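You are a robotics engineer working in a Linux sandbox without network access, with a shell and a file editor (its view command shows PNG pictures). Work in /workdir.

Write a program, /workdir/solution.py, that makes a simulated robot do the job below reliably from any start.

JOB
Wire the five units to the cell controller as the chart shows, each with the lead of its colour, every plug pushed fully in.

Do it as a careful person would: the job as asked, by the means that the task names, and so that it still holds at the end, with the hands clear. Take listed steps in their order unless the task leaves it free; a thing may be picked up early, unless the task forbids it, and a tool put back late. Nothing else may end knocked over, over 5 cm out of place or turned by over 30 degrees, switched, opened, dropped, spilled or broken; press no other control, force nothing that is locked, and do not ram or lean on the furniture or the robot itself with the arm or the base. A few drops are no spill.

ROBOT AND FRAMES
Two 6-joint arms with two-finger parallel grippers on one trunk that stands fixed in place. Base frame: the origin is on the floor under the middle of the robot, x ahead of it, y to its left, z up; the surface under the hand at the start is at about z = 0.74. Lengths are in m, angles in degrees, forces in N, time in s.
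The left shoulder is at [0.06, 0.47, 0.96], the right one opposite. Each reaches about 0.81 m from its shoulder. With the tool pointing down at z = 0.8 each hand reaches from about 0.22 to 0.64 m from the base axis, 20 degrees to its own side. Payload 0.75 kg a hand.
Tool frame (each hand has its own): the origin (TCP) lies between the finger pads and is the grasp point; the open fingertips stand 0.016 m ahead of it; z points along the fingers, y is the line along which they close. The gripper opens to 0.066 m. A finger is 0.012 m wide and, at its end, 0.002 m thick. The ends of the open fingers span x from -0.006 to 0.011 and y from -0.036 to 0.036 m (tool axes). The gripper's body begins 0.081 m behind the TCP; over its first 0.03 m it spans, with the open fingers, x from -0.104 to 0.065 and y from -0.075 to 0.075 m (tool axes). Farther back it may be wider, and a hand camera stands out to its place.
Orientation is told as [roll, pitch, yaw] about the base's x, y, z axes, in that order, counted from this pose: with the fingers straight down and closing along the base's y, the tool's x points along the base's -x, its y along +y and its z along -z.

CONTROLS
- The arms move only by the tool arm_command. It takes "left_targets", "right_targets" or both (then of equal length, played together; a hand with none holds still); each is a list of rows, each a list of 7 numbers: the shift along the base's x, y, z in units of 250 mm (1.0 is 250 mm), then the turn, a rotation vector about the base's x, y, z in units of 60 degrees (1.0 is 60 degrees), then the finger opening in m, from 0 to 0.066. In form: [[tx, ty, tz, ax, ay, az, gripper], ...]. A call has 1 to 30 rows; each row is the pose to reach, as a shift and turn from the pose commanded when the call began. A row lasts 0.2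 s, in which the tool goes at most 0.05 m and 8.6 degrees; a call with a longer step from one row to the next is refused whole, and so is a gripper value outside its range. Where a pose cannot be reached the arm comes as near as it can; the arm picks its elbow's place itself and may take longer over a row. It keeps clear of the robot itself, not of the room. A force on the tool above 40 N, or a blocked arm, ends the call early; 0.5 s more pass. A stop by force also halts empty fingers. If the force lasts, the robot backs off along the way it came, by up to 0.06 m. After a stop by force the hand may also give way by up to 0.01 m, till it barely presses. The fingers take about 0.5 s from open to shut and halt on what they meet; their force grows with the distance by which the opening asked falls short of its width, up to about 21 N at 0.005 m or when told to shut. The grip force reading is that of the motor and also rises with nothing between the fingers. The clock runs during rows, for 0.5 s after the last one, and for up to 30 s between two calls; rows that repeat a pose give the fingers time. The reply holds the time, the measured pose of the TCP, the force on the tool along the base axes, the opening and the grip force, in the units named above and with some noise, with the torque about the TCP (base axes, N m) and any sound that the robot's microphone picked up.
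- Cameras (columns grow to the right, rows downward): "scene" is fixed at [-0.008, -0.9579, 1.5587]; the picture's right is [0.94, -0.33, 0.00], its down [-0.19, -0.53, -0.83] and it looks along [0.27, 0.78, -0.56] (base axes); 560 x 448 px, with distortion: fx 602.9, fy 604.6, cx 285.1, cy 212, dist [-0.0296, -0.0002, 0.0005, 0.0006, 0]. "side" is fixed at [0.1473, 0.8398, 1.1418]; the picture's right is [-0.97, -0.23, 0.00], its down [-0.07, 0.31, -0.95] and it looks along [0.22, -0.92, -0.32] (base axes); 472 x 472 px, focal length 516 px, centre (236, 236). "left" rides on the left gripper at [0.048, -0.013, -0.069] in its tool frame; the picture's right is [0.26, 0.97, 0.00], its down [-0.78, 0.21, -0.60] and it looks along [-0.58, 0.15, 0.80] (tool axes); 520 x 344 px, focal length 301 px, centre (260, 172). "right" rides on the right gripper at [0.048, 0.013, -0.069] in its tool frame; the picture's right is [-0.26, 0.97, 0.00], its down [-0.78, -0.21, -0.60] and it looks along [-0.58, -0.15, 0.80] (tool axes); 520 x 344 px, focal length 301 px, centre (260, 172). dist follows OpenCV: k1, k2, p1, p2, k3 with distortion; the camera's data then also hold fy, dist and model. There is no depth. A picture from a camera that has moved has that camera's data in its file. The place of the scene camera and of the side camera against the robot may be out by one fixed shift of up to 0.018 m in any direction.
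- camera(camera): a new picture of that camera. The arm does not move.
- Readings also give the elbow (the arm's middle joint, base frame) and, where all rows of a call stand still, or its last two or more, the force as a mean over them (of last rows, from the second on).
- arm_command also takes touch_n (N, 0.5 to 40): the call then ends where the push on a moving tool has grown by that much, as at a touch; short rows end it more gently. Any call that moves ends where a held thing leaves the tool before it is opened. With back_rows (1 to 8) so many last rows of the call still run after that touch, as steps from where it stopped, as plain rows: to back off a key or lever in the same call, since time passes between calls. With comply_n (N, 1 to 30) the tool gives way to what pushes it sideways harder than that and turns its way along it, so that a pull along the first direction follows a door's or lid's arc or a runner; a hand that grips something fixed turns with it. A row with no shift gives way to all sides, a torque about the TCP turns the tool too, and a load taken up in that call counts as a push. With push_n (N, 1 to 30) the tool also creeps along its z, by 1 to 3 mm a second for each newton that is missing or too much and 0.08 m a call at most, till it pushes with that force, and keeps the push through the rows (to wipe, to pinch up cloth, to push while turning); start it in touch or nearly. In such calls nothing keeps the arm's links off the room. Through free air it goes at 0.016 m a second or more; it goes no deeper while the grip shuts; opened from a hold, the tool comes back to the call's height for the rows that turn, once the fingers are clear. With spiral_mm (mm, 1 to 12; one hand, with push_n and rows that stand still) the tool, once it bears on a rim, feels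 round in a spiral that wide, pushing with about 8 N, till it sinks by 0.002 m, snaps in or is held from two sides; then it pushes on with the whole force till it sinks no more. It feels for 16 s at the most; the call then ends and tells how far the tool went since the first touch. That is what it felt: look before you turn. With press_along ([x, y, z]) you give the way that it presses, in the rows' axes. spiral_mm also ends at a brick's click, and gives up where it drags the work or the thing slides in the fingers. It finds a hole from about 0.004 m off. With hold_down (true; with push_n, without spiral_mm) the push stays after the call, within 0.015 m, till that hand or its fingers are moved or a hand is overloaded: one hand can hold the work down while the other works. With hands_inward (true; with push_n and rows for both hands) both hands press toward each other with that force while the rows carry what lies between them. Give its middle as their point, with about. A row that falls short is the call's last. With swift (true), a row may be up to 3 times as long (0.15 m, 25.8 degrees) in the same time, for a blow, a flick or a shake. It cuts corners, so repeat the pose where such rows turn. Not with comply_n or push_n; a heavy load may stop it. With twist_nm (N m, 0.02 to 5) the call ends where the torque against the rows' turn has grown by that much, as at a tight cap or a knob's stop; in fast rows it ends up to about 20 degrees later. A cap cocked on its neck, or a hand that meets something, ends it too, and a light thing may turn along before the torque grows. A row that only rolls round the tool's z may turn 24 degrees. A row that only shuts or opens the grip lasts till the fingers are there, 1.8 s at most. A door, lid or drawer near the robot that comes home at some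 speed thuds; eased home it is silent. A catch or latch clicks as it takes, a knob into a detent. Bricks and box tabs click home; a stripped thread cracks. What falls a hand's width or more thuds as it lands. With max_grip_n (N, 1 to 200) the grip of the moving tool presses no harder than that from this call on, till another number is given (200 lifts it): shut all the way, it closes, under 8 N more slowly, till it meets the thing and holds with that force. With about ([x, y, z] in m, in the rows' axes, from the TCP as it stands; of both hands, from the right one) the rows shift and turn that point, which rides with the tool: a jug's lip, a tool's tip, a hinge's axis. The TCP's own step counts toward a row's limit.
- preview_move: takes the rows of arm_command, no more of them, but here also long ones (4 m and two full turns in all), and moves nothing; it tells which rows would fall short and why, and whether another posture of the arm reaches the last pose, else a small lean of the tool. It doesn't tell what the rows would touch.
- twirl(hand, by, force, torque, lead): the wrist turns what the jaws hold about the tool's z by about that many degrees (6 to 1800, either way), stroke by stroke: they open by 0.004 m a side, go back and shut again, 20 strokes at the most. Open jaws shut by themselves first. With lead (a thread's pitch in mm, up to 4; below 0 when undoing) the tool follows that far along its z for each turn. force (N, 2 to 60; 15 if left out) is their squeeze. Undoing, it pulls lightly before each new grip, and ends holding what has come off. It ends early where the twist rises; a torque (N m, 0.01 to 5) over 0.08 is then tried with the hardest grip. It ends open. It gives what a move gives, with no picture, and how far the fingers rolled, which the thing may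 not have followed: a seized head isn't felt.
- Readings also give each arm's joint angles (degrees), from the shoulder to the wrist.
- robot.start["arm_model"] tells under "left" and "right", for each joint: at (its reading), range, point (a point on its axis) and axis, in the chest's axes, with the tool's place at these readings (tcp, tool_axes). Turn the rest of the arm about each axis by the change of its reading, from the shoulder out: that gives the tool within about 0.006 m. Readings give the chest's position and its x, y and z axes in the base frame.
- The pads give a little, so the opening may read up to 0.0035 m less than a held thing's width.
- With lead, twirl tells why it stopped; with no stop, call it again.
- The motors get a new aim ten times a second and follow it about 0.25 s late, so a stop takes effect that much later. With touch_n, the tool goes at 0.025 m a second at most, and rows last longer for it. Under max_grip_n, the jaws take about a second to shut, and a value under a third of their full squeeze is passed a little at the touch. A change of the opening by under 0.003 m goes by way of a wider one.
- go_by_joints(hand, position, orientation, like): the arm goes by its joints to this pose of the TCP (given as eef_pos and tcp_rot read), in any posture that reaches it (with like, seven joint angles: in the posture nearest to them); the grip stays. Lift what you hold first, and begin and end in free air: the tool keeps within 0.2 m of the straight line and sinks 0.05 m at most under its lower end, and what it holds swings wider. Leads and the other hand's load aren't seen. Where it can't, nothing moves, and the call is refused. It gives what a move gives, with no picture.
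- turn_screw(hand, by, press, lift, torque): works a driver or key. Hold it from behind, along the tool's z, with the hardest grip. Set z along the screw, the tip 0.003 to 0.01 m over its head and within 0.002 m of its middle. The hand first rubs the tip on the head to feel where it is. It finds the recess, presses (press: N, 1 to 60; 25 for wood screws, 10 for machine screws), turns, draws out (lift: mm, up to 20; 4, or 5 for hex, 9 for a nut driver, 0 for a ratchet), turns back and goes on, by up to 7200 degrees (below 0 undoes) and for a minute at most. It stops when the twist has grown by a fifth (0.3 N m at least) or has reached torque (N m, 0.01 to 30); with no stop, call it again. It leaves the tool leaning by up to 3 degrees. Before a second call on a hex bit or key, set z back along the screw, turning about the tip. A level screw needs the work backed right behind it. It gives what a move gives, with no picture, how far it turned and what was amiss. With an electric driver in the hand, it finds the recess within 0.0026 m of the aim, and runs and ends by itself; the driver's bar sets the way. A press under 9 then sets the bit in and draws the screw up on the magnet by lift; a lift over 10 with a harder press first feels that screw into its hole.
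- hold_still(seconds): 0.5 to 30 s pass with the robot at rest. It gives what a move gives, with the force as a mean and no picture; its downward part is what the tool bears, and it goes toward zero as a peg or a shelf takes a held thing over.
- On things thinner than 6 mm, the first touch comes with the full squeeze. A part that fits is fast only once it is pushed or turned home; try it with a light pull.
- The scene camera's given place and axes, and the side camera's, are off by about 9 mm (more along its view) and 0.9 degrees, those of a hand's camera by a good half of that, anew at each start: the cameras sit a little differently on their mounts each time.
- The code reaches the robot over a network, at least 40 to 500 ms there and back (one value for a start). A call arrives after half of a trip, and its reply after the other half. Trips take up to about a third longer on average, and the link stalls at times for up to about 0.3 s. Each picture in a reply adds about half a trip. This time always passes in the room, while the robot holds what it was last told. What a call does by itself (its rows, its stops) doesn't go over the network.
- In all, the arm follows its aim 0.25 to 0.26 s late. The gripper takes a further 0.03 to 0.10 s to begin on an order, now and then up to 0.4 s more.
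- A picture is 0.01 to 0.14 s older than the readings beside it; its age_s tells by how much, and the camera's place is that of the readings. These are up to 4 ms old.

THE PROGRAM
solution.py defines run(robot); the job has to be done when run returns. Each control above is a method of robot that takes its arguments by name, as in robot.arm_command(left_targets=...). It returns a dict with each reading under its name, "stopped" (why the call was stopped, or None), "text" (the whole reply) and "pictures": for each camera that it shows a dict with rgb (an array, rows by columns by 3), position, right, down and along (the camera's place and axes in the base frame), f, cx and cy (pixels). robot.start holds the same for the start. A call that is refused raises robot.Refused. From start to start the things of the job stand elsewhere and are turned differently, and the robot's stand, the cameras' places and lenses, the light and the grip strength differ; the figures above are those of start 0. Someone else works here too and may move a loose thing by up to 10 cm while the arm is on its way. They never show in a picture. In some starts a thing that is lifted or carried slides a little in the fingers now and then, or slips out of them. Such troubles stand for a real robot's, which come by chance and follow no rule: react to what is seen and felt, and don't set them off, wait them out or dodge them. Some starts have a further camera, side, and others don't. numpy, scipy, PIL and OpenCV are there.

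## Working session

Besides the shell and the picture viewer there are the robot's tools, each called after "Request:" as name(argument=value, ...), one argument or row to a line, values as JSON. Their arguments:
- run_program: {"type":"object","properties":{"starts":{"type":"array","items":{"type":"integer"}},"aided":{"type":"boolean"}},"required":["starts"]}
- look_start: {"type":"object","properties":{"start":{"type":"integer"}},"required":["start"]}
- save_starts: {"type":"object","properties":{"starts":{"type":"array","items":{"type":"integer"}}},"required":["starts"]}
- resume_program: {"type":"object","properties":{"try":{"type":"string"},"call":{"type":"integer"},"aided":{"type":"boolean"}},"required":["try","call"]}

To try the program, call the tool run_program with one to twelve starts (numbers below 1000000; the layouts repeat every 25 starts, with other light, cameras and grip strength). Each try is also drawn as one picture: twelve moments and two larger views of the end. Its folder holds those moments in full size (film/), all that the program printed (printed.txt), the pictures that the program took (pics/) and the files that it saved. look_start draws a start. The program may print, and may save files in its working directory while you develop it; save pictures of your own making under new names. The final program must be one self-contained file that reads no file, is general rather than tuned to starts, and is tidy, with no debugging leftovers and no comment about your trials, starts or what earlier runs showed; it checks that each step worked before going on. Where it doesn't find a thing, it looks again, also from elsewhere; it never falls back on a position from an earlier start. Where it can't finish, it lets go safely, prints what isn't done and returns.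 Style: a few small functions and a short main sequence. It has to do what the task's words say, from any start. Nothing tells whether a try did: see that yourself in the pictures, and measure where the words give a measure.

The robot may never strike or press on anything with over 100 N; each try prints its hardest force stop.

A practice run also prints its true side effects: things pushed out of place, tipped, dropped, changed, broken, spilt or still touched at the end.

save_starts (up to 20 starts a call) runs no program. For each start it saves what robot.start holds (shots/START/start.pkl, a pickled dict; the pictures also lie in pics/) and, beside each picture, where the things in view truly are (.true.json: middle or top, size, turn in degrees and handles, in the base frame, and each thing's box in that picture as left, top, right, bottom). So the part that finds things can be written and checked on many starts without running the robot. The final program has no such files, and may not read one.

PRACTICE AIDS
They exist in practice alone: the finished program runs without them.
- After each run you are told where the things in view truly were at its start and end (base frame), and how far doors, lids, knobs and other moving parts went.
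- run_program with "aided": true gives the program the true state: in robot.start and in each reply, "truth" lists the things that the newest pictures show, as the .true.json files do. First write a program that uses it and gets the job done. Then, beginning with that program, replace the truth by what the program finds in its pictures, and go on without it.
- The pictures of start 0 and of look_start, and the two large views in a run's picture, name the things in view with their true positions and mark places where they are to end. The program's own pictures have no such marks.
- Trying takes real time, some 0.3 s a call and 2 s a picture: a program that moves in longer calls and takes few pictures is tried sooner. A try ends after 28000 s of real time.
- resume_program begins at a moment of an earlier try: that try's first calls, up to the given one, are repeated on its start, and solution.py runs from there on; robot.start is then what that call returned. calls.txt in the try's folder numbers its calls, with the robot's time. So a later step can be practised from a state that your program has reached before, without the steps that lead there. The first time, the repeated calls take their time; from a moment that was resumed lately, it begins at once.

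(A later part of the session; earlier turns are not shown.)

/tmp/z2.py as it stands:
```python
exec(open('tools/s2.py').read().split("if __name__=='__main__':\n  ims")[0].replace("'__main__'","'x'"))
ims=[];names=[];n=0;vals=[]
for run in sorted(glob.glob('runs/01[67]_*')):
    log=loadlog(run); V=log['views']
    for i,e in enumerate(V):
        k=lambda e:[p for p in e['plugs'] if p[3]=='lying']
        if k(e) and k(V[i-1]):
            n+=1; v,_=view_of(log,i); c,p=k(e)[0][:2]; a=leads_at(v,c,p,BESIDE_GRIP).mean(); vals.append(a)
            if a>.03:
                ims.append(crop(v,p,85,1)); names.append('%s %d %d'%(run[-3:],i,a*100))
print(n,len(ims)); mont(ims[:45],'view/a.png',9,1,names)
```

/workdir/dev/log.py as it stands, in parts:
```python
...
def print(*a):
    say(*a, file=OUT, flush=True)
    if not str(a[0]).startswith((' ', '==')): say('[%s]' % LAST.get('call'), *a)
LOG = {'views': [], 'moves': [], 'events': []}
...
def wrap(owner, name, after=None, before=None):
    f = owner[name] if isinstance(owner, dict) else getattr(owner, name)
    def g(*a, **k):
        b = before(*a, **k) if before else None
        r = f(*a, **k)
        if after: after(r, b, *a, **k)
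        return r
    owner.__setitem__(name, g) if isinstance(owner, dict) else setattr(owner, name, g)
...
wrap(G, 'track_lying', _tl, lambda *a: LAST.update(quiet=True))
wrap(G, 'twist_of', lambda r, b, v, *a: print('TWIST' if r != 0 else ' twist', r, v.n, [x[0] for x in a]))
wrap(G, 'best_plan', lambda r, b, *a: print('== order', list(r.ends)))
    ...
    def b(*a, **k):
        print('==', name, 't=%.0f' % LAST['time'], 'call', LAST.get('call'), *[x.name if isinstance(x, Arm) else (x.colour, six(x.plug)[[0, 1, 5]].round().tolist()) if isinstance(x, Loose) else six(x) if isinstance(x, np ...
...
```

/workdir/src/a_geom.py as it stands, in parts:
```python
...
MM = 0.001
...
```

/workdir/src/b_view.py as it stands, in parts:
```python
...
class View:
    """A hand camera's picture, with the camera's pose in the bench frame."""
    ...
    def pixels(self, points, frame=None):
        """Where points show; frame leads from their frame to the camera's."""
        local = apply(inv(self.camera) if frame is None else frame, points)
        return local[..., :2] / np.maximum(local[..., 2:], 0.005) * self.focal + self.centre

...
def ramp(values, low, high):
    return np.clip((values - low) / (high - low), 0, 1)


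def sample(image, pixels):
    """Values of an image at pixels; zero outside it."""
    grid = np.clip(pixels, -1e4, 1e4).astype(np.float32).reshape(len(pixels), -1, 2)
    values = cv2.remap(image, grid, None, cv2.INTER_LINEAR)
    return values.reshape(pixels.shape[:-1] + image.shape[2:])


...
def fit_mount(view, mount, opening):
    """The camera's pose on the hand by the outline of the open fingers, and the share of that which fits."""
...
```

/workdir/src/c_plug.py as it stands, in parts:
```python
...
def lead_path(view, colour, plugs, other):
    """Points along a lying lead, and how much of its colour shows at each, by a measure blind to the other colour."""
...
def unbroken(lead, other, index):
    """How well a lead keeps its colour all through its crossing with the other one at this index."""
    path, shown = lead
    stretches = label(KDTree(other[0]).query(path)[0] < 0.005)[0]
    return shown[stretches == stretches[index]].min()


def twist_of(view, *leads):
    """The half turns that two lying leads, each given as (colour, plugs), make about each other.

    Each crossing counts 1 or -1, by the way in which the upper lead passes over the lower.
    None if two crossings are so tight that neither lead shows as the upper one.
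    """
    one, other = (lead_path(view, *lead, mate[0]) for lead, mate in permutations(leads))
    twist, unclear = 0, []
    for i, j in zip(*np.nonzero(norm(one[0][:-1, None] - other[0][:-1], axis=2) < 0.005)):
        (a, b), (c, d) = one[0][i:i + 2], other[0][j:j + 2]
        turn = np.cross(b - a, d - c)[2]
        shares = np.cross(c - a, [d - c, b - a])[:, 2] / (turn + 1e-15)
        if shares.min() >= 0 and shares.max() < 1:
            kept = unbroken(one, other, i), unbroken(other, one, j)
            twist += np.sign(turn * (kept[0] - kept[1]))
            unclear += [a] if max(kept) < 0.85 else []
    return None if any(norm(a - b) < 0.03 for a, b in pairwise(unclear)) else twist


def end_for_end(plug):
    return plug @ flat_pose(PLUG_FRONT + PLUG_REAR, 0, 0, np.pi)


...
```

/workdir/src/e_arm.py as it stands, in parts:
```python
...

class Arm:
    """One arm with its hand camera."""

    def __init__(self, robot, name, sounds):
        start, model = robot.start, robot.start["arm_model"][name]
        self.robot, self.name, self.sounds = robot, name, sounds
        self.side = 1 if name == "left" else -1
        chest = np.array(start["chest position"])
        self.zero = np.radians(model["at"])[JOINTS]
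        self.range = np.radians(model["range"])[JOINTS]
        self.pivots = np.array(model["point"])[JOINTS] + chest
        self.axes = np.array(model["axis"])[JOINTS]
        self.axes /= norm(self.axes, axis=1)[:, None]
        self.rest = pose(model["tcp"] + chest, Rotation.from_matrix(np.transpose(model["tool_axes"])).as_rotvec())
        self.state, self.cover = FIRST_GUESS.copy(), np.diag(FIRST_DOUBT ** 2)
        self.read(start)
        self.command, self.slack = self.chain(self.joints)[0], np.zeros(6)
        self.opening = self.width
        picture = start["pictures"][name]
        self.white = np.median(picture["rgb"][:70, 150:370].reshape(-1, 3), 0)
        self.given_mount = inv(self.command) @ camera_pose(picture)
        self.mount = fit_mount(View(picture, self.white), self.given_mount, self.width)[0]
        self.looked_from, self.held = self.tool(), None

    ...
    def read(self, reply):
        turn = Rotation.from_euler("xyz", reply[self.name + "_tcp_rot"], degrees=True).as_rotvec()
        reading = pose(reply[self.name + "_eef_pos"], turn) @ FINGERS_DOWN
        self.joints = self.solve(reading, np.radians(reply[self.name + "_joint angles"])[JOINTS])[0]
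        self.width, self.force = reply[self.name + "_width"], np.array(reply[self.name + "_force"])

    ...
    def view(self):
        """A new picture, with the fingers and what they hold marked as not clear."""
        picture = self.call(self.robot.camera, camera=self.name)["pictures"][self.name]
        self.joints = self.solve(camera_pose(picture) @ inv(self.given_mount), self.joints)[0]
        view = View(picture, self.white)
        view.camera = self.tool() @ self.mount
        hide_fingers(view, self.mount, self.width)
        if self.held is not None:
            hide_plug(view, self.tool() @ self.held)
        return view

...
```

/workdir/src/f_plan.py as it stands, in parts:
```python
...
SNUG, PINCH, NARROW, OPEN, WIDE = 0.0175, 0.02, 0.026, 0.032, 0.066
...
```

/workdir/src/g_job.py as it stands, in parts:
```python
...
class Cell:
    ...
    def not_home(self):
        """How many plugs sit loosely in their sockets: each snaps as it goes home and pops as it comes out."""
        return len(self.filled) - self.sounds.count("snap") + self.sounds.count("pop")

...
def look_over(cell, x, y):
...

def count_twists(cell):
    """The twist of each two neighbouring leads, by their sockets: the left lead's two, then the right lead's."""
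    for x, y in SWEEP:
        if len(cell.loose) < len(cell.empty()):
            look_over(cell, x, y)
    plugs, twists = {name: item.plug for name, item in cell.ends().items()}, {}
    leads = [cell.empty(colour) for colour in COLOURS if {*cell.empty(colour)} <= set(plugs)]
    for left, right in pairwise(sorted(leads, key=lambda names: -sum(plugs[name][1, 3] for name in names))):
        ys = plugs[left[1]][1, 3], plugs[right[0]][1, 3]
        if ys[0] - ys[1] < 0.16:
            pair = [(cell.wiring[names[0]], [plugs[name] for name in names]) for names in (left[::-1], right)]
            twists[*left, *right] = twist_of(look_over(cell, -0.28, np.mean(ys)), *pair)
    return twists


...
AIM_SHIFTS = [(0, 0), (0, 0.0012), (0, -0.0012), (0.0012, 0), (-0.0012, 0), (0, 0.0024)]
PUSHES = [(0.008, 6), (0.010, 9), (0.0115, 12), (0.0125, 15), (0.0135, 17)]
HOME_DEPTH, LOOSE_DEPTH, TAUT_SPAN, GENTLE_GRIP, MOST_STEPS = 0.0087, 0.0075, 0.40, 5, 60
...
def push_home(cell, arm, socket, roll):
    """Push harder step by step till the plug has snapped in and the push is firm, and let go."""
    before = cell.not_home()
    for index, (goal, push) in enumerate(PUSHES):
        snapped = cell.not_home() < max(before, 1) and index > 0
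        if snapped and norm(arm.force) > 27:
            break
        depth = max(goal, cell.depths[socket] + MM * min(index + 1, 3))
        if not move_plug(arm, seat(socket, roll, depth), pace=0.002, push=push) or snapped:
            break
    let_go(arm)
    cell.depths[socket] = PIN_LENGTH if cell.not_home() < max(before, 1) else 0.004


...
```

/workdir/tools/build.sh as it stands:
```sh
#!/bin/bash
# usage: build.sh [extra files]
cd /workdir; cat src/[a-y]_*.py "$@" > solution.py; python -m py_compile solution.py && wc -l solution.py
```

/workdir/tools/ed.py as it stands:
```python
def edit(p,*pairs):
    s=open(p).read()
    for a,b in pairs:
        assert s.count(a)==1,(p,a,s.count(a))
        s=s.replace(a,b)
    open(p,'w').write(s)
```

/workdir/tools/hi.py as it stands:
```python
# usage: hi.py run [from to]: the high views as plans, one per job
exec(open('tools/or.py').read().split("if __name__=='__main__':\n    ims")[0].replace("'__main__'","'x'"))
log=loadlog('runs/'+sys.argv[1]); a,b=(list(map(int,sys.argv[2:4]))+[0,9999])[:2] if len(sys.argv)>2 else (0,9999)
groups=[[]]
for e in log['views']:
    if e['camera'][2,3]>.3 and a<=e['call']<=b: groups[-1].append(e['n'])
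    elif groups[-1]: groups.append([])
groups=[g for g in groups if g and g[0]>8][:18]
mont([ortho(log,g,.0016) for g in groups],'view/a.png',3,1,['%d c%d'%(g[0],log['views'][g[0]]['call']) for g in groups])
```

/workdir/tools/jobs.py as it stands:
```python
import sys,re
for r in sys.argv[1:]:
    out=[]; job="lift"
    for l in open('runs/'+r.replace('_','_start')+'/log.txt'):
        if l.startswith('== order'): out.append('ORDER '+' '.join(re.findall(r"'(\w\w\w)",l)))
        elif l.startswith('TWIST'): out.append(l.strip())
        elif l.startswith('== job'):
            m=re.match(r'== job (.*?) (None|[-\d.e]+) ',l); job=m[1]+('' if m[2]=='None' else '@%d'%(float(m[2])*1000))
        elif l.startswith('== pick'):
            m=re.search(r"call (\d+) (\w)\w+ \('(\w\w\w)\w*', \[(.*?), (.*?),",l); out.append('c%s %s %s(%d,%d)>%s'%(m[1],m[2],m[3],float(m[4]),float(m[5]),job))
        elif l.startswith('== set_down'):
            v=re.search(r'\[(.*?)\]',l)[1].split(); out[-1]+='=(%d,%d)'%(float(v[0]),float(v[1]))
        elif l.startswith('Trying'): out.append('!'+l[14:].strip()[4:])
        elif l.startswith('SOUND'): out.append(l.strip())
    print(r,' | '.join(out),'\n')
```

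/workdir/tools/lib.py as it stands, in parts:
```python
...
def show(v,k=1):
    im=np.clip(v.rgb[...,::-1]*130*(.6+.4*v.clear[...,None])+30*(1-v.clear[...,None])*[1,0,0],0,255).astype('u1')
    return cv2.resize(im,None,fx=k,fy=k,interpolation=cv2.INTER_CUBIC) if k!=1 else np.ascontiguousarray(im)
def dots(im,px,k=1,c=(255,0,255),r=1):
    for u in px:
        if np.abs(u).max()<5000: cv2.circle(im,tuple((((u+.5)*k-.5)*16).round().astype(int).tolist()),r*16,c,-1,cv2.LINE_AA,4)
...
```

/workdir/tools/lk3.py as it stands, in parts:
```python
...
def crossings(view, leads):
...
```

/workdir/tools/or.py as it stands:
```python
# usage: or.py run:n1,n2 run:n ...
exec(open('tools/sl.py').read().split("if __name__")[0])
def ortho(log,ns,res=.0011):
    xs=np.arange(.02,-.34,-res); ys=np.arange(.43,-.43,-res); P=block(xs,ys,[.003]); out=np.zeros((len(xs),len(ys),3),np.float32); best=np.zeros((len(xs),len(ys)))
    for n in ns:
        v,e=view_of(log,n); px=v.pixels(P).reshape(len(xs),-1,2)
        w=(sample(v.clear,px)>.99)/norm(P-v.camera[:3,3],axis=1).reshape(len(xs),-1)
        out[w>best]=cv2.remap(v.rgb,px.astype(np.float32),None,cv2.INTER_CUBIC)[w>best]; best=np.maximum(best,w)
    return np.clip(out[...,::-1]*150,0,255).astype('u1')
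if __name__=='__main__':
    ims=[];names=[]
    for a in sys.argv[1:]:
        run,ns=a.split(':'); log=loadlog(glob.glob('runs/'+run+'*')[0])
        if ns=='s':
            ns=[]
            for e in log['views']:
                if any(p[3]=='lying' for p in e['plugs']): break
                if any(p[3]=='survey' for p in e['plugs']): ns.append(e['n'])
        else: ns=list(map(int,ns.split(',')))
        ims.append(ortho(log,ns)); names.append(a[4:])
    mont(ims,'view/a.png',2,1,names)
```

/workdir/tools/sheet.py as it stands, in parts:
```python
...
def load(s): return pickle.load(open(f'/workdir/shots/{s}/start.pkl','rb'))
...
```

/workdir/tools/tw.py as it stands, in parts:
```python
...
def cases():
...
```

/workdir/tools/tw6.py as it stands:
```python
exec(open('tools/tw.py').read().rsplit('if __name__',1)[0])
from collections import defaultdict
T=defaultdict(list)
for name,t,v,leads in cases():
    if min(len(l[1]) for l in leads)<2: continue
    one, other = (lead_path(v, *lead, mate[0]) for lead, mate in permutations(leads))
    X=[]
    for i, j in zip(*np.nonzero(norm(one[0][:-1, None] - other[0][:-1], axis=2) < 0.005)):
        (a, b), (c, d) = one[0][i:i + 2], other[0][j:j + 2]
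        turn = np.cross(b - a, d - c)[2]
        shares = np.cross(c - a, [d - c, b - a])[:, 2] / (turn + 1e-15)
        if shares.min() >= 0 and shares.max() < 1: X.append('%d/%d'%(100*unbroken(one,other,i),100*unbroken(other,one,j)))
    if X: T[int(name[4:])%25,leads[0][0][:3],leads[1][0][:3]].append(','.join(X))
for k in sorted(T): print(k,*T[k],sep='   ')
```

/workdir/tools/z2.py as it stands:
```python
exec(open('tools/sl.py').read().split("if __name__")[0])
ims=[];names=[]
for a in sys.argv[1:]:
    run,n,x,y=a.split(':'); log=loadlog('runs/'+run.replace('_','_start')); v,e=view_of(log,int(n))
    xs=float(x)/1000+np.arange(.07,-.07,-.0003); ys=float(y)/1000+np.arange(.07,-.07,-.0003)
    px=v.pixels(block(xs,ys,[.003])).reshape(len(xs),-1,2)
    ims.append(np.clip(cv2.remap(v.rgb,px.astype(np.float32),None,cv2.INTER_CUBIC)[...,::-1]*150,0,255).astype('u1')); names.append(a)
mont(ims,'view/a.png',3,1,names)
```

```bash
cd /workdir && grep -A8 "== push_home.*OUT 1" runs/031_start313/log.txt | cut -c1-140; python tools/jobs.py 031_310; python tools/hi.py 031_start310 0 330
```

```text
== push_home t=568 call 434 right OUT 1 20
     move r  6 [-2.5  0.4  0.8 -0.3  0.   0.4] q [ 64. -30.  27.  75.] F [-21.3 -19.    5. ]
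 SOUND heard snap
     move r  9 [-1.7  0.5  0.9 -0.   0.1  0.2] q [ 63. -30.  27.  75.] F [-22.3 -15.3   4.1]
     move r  0 [ 0.1 -0.2  0.  -0.1  0.2  0.1] q [ 63. -29.  28.  74.] F [-0.9 -1.4 -1.4]
     grip 0.026  w 25.8
     move r   [ 1.3  0.1 -2.6 -0.4  0.2  0.1] q [ 72. -33.  27.  78.] F [13.5 15.7 -7. ]
== next_job t=575 call 439
     move r   [-1.1  3.6  8.7  1.8  0.3  0.8] q [99. 21. 78.  0.] F [-1.6 -1.6 -7. ]
031_310 TWIST -1.0 18 ['blue', 'red'] | TWIST None 21 ['yellow', 'green'] | c48 r yel(-32,-161)>lift=(-32,-161) | TWIST -2.0 29 ['blue', 'red'] | c87 l red(-55,115)>24 V@62=(-150,104) | c110 l blu(-144,262)>DOOR@150=(-137,156) | c133 l red(-56,185)>SUPPLY@121=(-196,128) | ORDER red yel gre bla blu | c156 l blu(-190,327)>IN@1000=(-190,411) | c179 l blu(-137,155)>DOOR@359=(-130,359) | c201 l red(-185,138)>SUPPLY | c232 l red(-147,103)>24 V | c273 r bla(-58,-41)>HORN@-80=(-90,-66) | c295 l bla(-44,28)>OUT@1000 | c331 r bla(-23,-46)>OUT@1000 | c364 r yel(-29,-160)>STOP@80=(-190,66) | c386 r yel(-60,-224)>IN@2000 | c417 l yel(-186,64)>STOP | c447 r gre(-131,-281)>LAMP | c478 r gre(-125,-210)>OUT@3000 | c508 r bla(-88,-66)>HORN | c551 l blu(-127,362)>DOOR@19=(-210,6) | c574 l blu(-189,334)>IN@1000 | c604 r blu(-198,16)>DOOR 
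```

View /workdir/view/a.png

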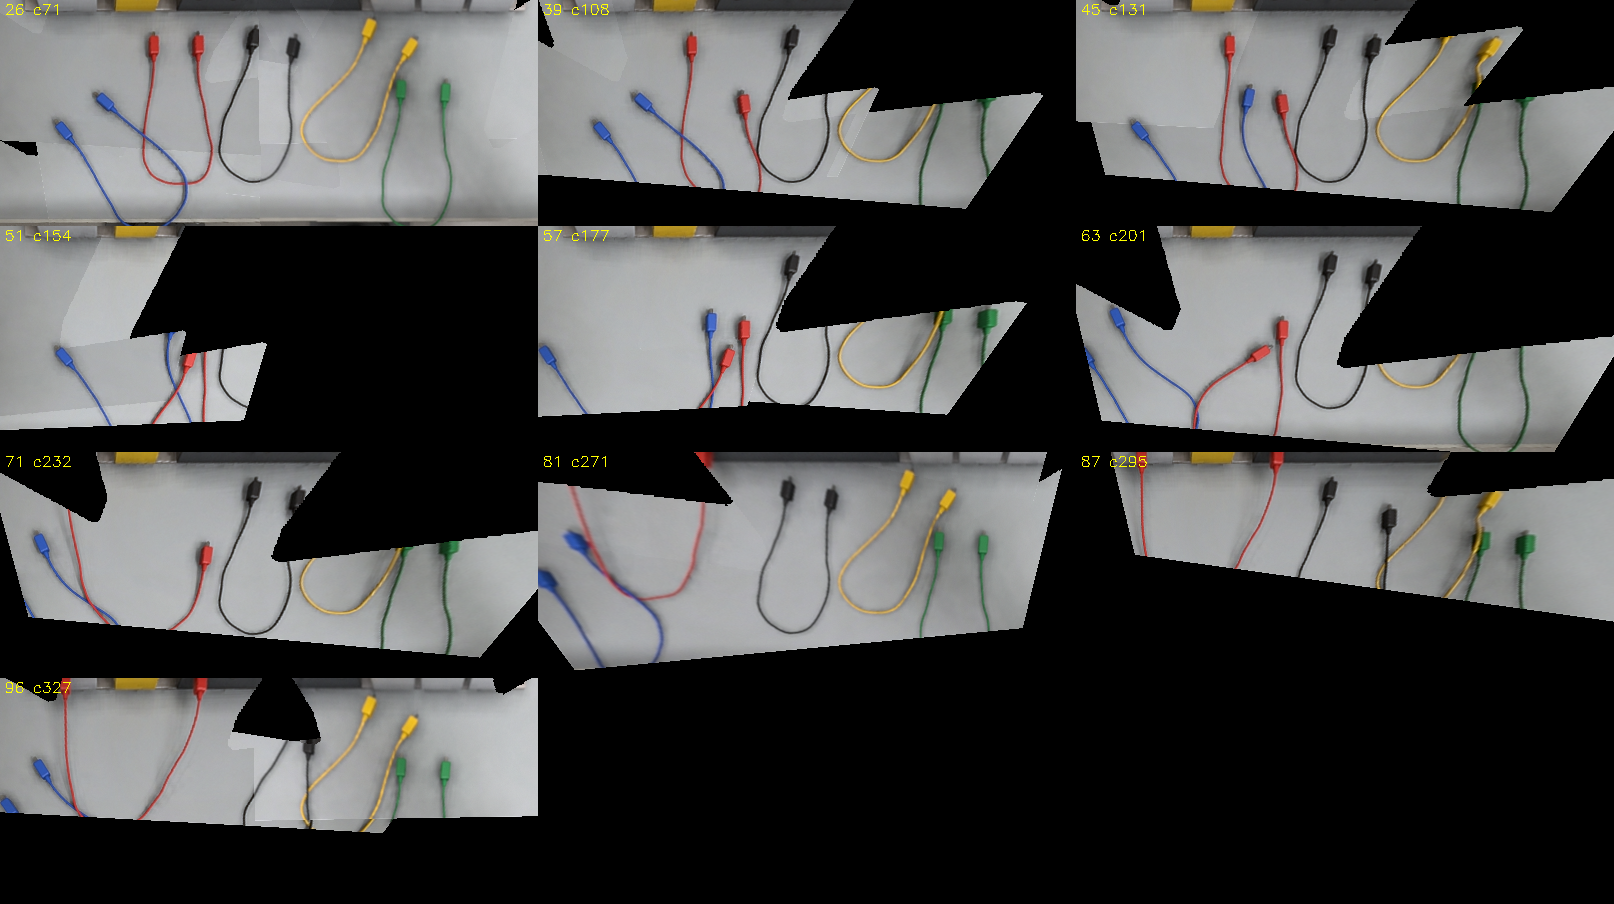

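```bash
cd /workdir && python tools/tw6.py | grep "^(10"; python tools/z2.py 031_310:18:-230:185 031_310:29:-230:185 031_310:82:-250:250; python - <<'EOF'
exec(open('tools/tw.py').read().rsplit('if __name__',1)[0])
ims=[]
for name,t,v,leads in cases():
    if name=='031_310' and leads[0][0]=='blue':
        im=show(v,2)
        for (lead,mate),c in zip(permutations(leads),((255,255,0),(0,255,255))):
            p,s=lead_path(v,*lead,mate[0]); dots(im,v.pixels(p[::2]),2,c)
        ims.append(im[:467,170:870])
a=cv2.imread('view/a.png'); b=np.hstack(ims); cv2.imwrite('view/a.png',np.vstack([a[:,:1400],b]))
EOF
grep -h "TWIST" runs/0*_start{110,135,160,185,210,235,260,285}/log.txt 2>/dev/null
```

```text
(10, 'blu', 'red')   103/45   101/48,12/100
(10, 'yel', 'gre')   78/71,78/71
```

View /workdir/view/a.png

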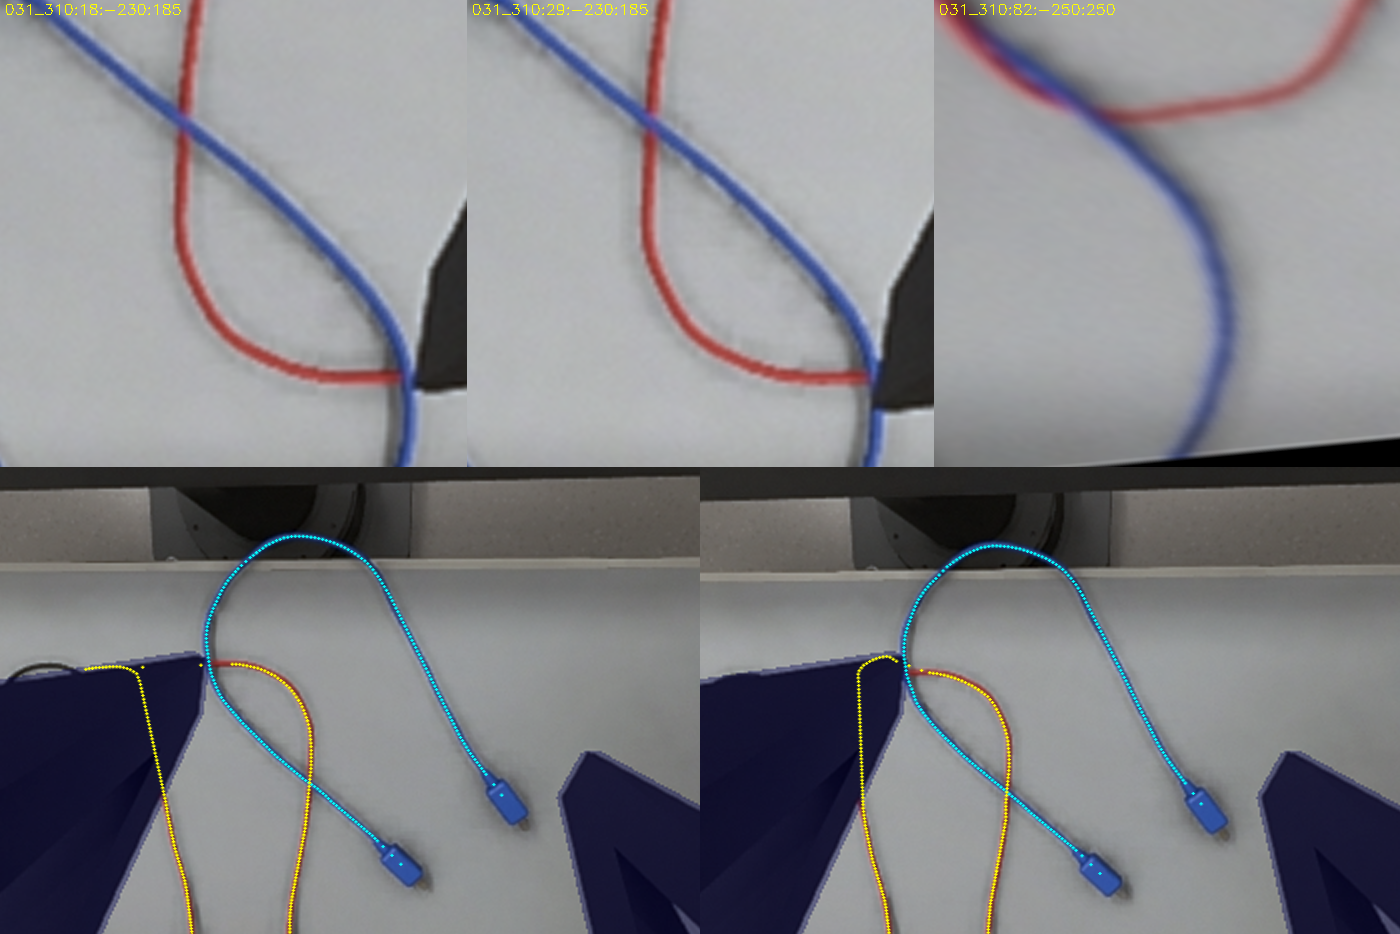

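```bash
cd /workdir && cat > /tmp/e.py <<'EOF'
exec(open('tools/ed.py').read())
s=open('src/c_plug.py').read()
a=s.index('def twist_of'); b=s.index('def end_for_end')
s=s[:a]+'''def crossings(view, *leads):
    """Where two lying leads, each given as (colour, plugs), cross.

    With each place comes 1 or -1, by the way in which the upper lead passes over the lower, and how plain that is.
    """
    one, other = (lead_path(view, *lead, mate[0]) for lead, mate in permutations(leads))
    for i, j in zip(*np.nonzero(norm(one[0][:-1, None] - other[0][:-1], axis=2) < 0.015)):
        (a, b), (c, d) = one[0][i:i + 2], other[0][j:j + 2]
        turn = np.cross(b - a, d - c)[2]
        shares = np.cross(c - a, [d - c, b - a])[:, 2] / (turn + 1e-15)
        if shares.min() >= 0 and shares.max() < 1:
            kept = unbroken(one, other, i), unbroken(other, one, j)
            yield a, np.sign(turn * (kept[0] - kept[1])), max(kept)


'''+s[b:]
open('src/c_plug.py','w').write(s)
edit('src/g_job.py',
('''def count_twists(cell):''','''def twist_of(cell, leads, y):
    """The half turns that two leads near y make about each other; None if their crossings are too tight to tell."""
    target = (-0.28, y)
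    for _ in range(3):
        view = look_over(cell, *target)
        found = list(crossings(view, *leads))
        places = [place for place, _, _ in found]
        if not found or sample(cv2.erode(view.clear, np.ones((21, 21))), view.pixels(places)).min() > 0.99:
            break
        target = np.mean(places, 0)[:2]
    unclear = [place for place, _, plain in found if plain < 0.85]
    return None if any(norm(a - b) < 0.03 for a, b in pairwise(unclear)) else sum(way for _, way, _ in found)


def count_twists(cell):'''),
('twist_of(look_over(cell, -0.28, np.mean(ys)), *pair)','twist_of(cell, pair, np.mean(ys))'))
edit('src/e_arm.py',
('''        self.mount = fit_mount(View(picture, self.white), self.given_mount, self.width)[0]
''','''        self.mount, self.mount_fit = fit_mount(View(picture, self.white), self.given_mount, self.width)
'''),
('''        view = View(picture, self.white)
        view.camera''','''        view = View(picture, self.white)
        if self.mount_fit < GOOD_MOUNT and self.opening == WIDE:
            mount, fit = fit_mount(view, self.given_mount, self.width)
            if fit > self.mount_fit:
                self.mount, self.mount_fit = mount, fit
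        view.camera'''),
('''

class Arm:''','''# The camera's pose on the hand is measured anew till this share of the fingers' outline fits.
GOOD_MOUNT = 0.85


class Arm:'''))
edit('dev/log.py',("wrap(G, 'twist_of', lambda r, b, v, *a: print('TWIST' if r != 0 else ' twist', r, v.n, [x[0] for x in a]))",
"wrap(G, 'twist_of', lambda r, b, c, a, y: print('TWIST' if r != 0 or len(LOG['views']) - b > 1 else ' twist', r, len(LOG['views']) - 1, [x[0] for x in a], len(LOG['views']) - b), lambda *a: len(LOG['views']))"))
EOF
python /tmp/e.py; sed -n 10,20p src/e_arm.py; cat > tools/pu.py <<'EOF'
import re,glob,numpy as np
from collections import Counter
rows=[]
for f in sorted(glob.glob('runs/0*/log.txt')):
    if f[5:8]<'024': continue
    L=open(f).read().split('\n')
    for i,l in enumerate(L):
        if l.startswith('== push_home') and not L[i-1].lstrip().startswith('grip'):
            seq=[];sn=any('snap' in x for x in L[i-4:i])
            for m in L[i+1:i+12]:
                if 'snap' in m: sn=True
                g=re.match(r'\s+move \w (STOPPED)? (\d+) \[(.*?)\].*F \[(.*)\]',m)
                if g:
                    if g[2]=='0': break
                    seq.append((float(g[3].split()[0]),np.linalg.norm(list(map(float,g[4].split()))),sn,bool(g[1])))
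            rows.append((f[5:8]+f[14:17],' '.join(l.split()[5:]),seq))
print(len(rows))
fmt=lambda s:' '.join('%.1f/%d%s%s'%(e,F,'s'*sn,'!'*st) for e,F,sn,st in s)
print('stops');[print(a,b,fmt(s)) for a,b,s in rows if s[-1][3]]
early=[(a,b,s) for a,b,s in rows if sum(x[2] for x in s)==1 and not s[-1][3]]
print('no push after snap',len(early),Counter(b.rsplit(' ',1)[0] for a,b,s in early))
G=[8,10,11.5,12.5,13.5]
print('tool depth early',np.percentile([G[len(s)-1]+s[-1][0] for a,b,s in early],[0,10,25,50,75,100]),'F',np.percentile([s[-1][1] for a,b,s in early],[0,25,50,75,90,100]))
late=[s for a,b,s in rows if sum(x[2] for x in s)>1 and not s[-1][3]]
print('tool depth late',np.percentile([G[len(s)-1]+s[-1][0] for s in late],[0,10,25,50,75,100]),'dF',np.percentile([s[-1][1]-s[-2][1] for s in late],[0,25,50,75,90,99,100]))
EOF
python tools/pu.py
```

```text
STIFFNESS = np.array([200, 130, 400, 50, 130, 10])
# An arm's calibration: the bench's x, y, z and yaw, six joint offsets, the hand's shift and turn.
FIRST_GUESS = np.r_[0.52, 0, 0.74, 0, np.zeros(12)]
FIRST_DOUBT = np.r_[0.012, 0.012, 0.003, 3 * DEG, np.array([1, 1, 1, 2.5, 2, 2.5]) * DEG, [0.002] * 3, [0.5 * DEG] * 3]
DRIFT_PER_METRE = np.r_[np.zeros(4), [0.2 * DEG] * 6, [0.002] * 3, [0.5 * DEG] * 3]
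# The camera's pose on the hand is measured anew till this share of the fingers' outline fits.
GOOD_MOUNT = 0.85


class Arm:
    """One arm with its hand camera."""
639
stops
024208 right IN 2 30 -0.8/6!
024220 right IN 2 20 -0.1/24s -2.0/12s!
024221 left OUT 1 -30 -1.8/27 -1.6/31 -0.9/15s!
024222 right OUT 3 0 -1.1/5 -2.5/29 -2.7/29 -3.3/39 -4.6/3!
024222 right DOOR 0 -1.3/19 -2.8/33 -3.9/37 -4.9/5!
025229 right IN 2 20 -0.7/28 -0.8/14s!
025243 left OUT 1 -10 -1.2/33 -1.7/31 -0.4/2s!
026236 right IN 2 0 -1.0/17 -1.6/26s -3.0/5s!
029275 right IN 2 20 -0.3/25s -2.3/3s!
031310 left OUT 1 -30 -5.4/38 -7.4/0!
031311 right IN 1 10 -2.3/32 -2.8/3s!
031320 right OUT 3 0 -1.1/10 -1.3/24s -2.3/7s!
no push after snap 217 Counter({'left IN 1': 33, 'right OUT 3': 27, 'left OUT 1': 26, 'left 24 V': 24, 'right DOOR': 18, 'left STOP': 18, 'right OUT 1': 14, 'right IN 2': 14, 'left IN 2': 14, 'right LAMP': 12, 'right HORN': 8, 'left SUPPLY': 7, 'right 24 V': 1, 'right STOP': 1})
tool depth early [ 6.4   8.16  8.8   9.4  10.   12.2 ] F [27.00536984 28.62271825 30.16620626 32.11385994 34.9244894  39.12313893]
tool depth late [ 7.3    8.6    9.225  9.9   10.4   13.4  ] dF [-11.77408648   3.28679086   6.13890899   9.87547909  14.27527315
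  23.19019148  27.07330245]
```

```bash
cd /workdir && f=$(find shots -name "*.true.json" | head -1); echo $f; python -c "
import json,sys
d=json.load(open('$f')); d=d if isinstance(d,list) else list(d.values())[0]
print(str([x for x in d if 'plug' in str(x)][:2])[:900])"; grep -A7 "== push_home.*OUT 1" runs/028_start270/log.txt | cut -c1-110 | grep -v "next_job\|^--"| head -24; grep -B9 "== push_home.*OUT 1" runs/031_start313/log.txt | cut -c1-140; grep "seated black" runs/031_start313/log.txt | cut -c1-120
```

```text
shots/3/pics/000_side.true.json
== push_home t=501 call 382 left OUT 1 -30
     move l  6 [-2.4  0.5  0.1  0.3  0.4 -0.2] q [ 55. -17.  27.  69.] F [-25.3  22.2   5.6]
 SOUND heard snap
     move l  9 [-1.2  0.4 -0.2  0.1  0.  -0.3] q [ 55. -17.  27.  69.] F [-23.   17.7   4.5]
     move l  0 [ 0.1  0.   0.1 -0.1  0.2  0.2] q [ 54. -16.  27.  69.] F [-10.3  12.3   1.8]
     grip 0.026  w 26.1
     move l   [ 2.6  1.1 -4.8  0.2  0.4  0.1] q [ 65. -20.  25.  73.] F [ 14.8 -18.   -6.5]
== push_home t=729 call 550 left OUT 1 -30
     move l  6 [ 1.9 -0.4  0.   0.  -0.5 -0.4] q [ 55. -11.  26.  65.] F [  8.6 -14.1 -10.2]
     move l  9 [-0.1 -0.3  0.1 -0.1 -0.4 -0.2] q [ 55. -11.  26.  65.] F [-8.8  1.2 -0.1]
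     move l  0 [ 0.   0.  -0.  -0.   0.1 -0.2] q [ 55. -11.  26.  64.] F [ 3.5 -5.5 -1.8]
     grip 0.026  w 26.1
     move l   [ 2.7 -0.  -4.   0.3  0.2 -0.1] q [ 66. -14.  23.  67.] F [ 15.7 -17.3  -6. ]
== check_sockets t=735 call 555
     move l   [ 1.  -1.5  7.4 -0.9 -0.4 -0.1] q [104. -35.  68.  65.] F [  7.1 -10.3  -0.7]
   held black [-44.  -23.7  49.4  20.4   0.3  -0.6] tip [-20.  -23.9  49.3] 0.61 d [-0.  -0.  -0.  -0.2  0.1 -0.2]
     move r  None [-0.  -0.2  0.5 -0.1 -0.   0.1] q [ 68. -32.  26.  78.] F [ -9.4 -10.8   5.6]
     move r  None [-0.   0.5 -0.4  0.1 -0.2  0. ] q [ 67. -32.  26.  77.] F [-12.1 -14.6   4.1]
 look 121 r call 431 seen 1 corr [-0.1 -0.1 -0.2  0.   0.  -0.1] w 13.4
   held black [-29.6 -24.1  42.6  20.1  -0.1   0. ] tip [ -5.6 -24.1  42.7] 0.61 d [ 0.1  0.   0.  -0.1 -0.   0. ]
     move r  None [-0.8  0.8 -0.5  0.1 -0.1  0.1] q [ 66. -31.  26.  76.] F [-12.5 -14.3   5.2]
     move r  3 [-2.1  0.1 -0.   0.   0.3  0. ] q [ 64. -28.  27.  74.] F [-17.4 -18.    4.6]
 look 122 r call 434 seen 1 corr [-0.1  0.1 -0.   0.1 -0.   0. ] w 13.4
   held black [-20.5 -24.7  42.6  20.3   1.1   0.3] tip [  3.5 -24.5  42.1] 0.62 d [ 0.3 -0.  -0.1  0.1  0.7  0.2]
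== push_home t=568 call 434 right OUT 1 20
   seated black [-15.1 -24.8  41.8  20.1   0.    0.1] tip [  8.9 -24.8  41.8] 0.74 d [-1.1  0.2  0.   0.1  0.1  0.1]
   seated black [ -13.8 -349.8   41.6   -6.1   -0.2    0. ] tip [  10.2 -349.8   41.7] 0.95 d [ 0.2  0.2 -0.   3.9 -0.2 
   seated black [-14.9 -25.   41.6  18.3   0.1   0.2] tip [  9.1 -24.9  41.6] 0.76 d [-0.9 -0.  -0.  -1.7  0.2  0.2]
   seated black [ -13.8 -349.8   41.6   -5.9   -0.4    0.1] tip [  10.2 -349.7   41.8] 0.96 d [ 0.2  0.2 -0.1  4.1 -0.4 Traceback (most recent call last):
  File "<string>", line 4, in <module>
    print(str([x for x in d if 'plug' in str(x)][:2])[:900])
                          ^
TypeError: 'float' object is not iterable
```

```bash
cd /workdir && cat > /tmp/e.py <<'EOF'
exec(open('tools/ed.py').read())
edit('src/g_job.py',
('PUSHES = [(0.008, 6), (0.010, 9), (0.0115, 12), (0.0125, 15), (0.0135, 17)]',
 '# The depth aimed at and the force, for one push after the other.\nPUSHES = np.array([(0.008, 6), (0.010, 9), (0.0115, 12), (0.0125, 15), (0.0135, 17)])'),
('''    """Push harder step by step till the plug has snapped in and the push is firm, and let go."""
    before = cell.not_home()
    for index, (goal, push) in enumerate(PUSHES):
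        snapped = cell.not_home() < max(before, 1) and index > 0
        if snapped and norm(arm.force) > 27:
            break
        depth = max(goal, cell.depths[socket] + MM * min(index + 1, 3))
''','''    """Push harder step by step till the plug snaps in, then by as much of a step as the force allows, and let go."""
    before = cell.not_home()
    for index in range(len(PUSHES)):
        snapped = cell.not_home() < max(before, 1) and index > 0
        spared = snapped * ramp(norm(arm.force), 24, 38)
        goal, push = (1 - spared) * PUSHES[index] + spared * PUSHES[index - 1]
        depth = max(goal, cell.depths[socket] + MM * min(index + 1 - spared, 3))
'''))
EOF
python /tmp/e.py; tools/build.sh dev/log.py; mkdir -p old/v31; cp -r src/* old/v31/
```

```text
1935 solution.py
```

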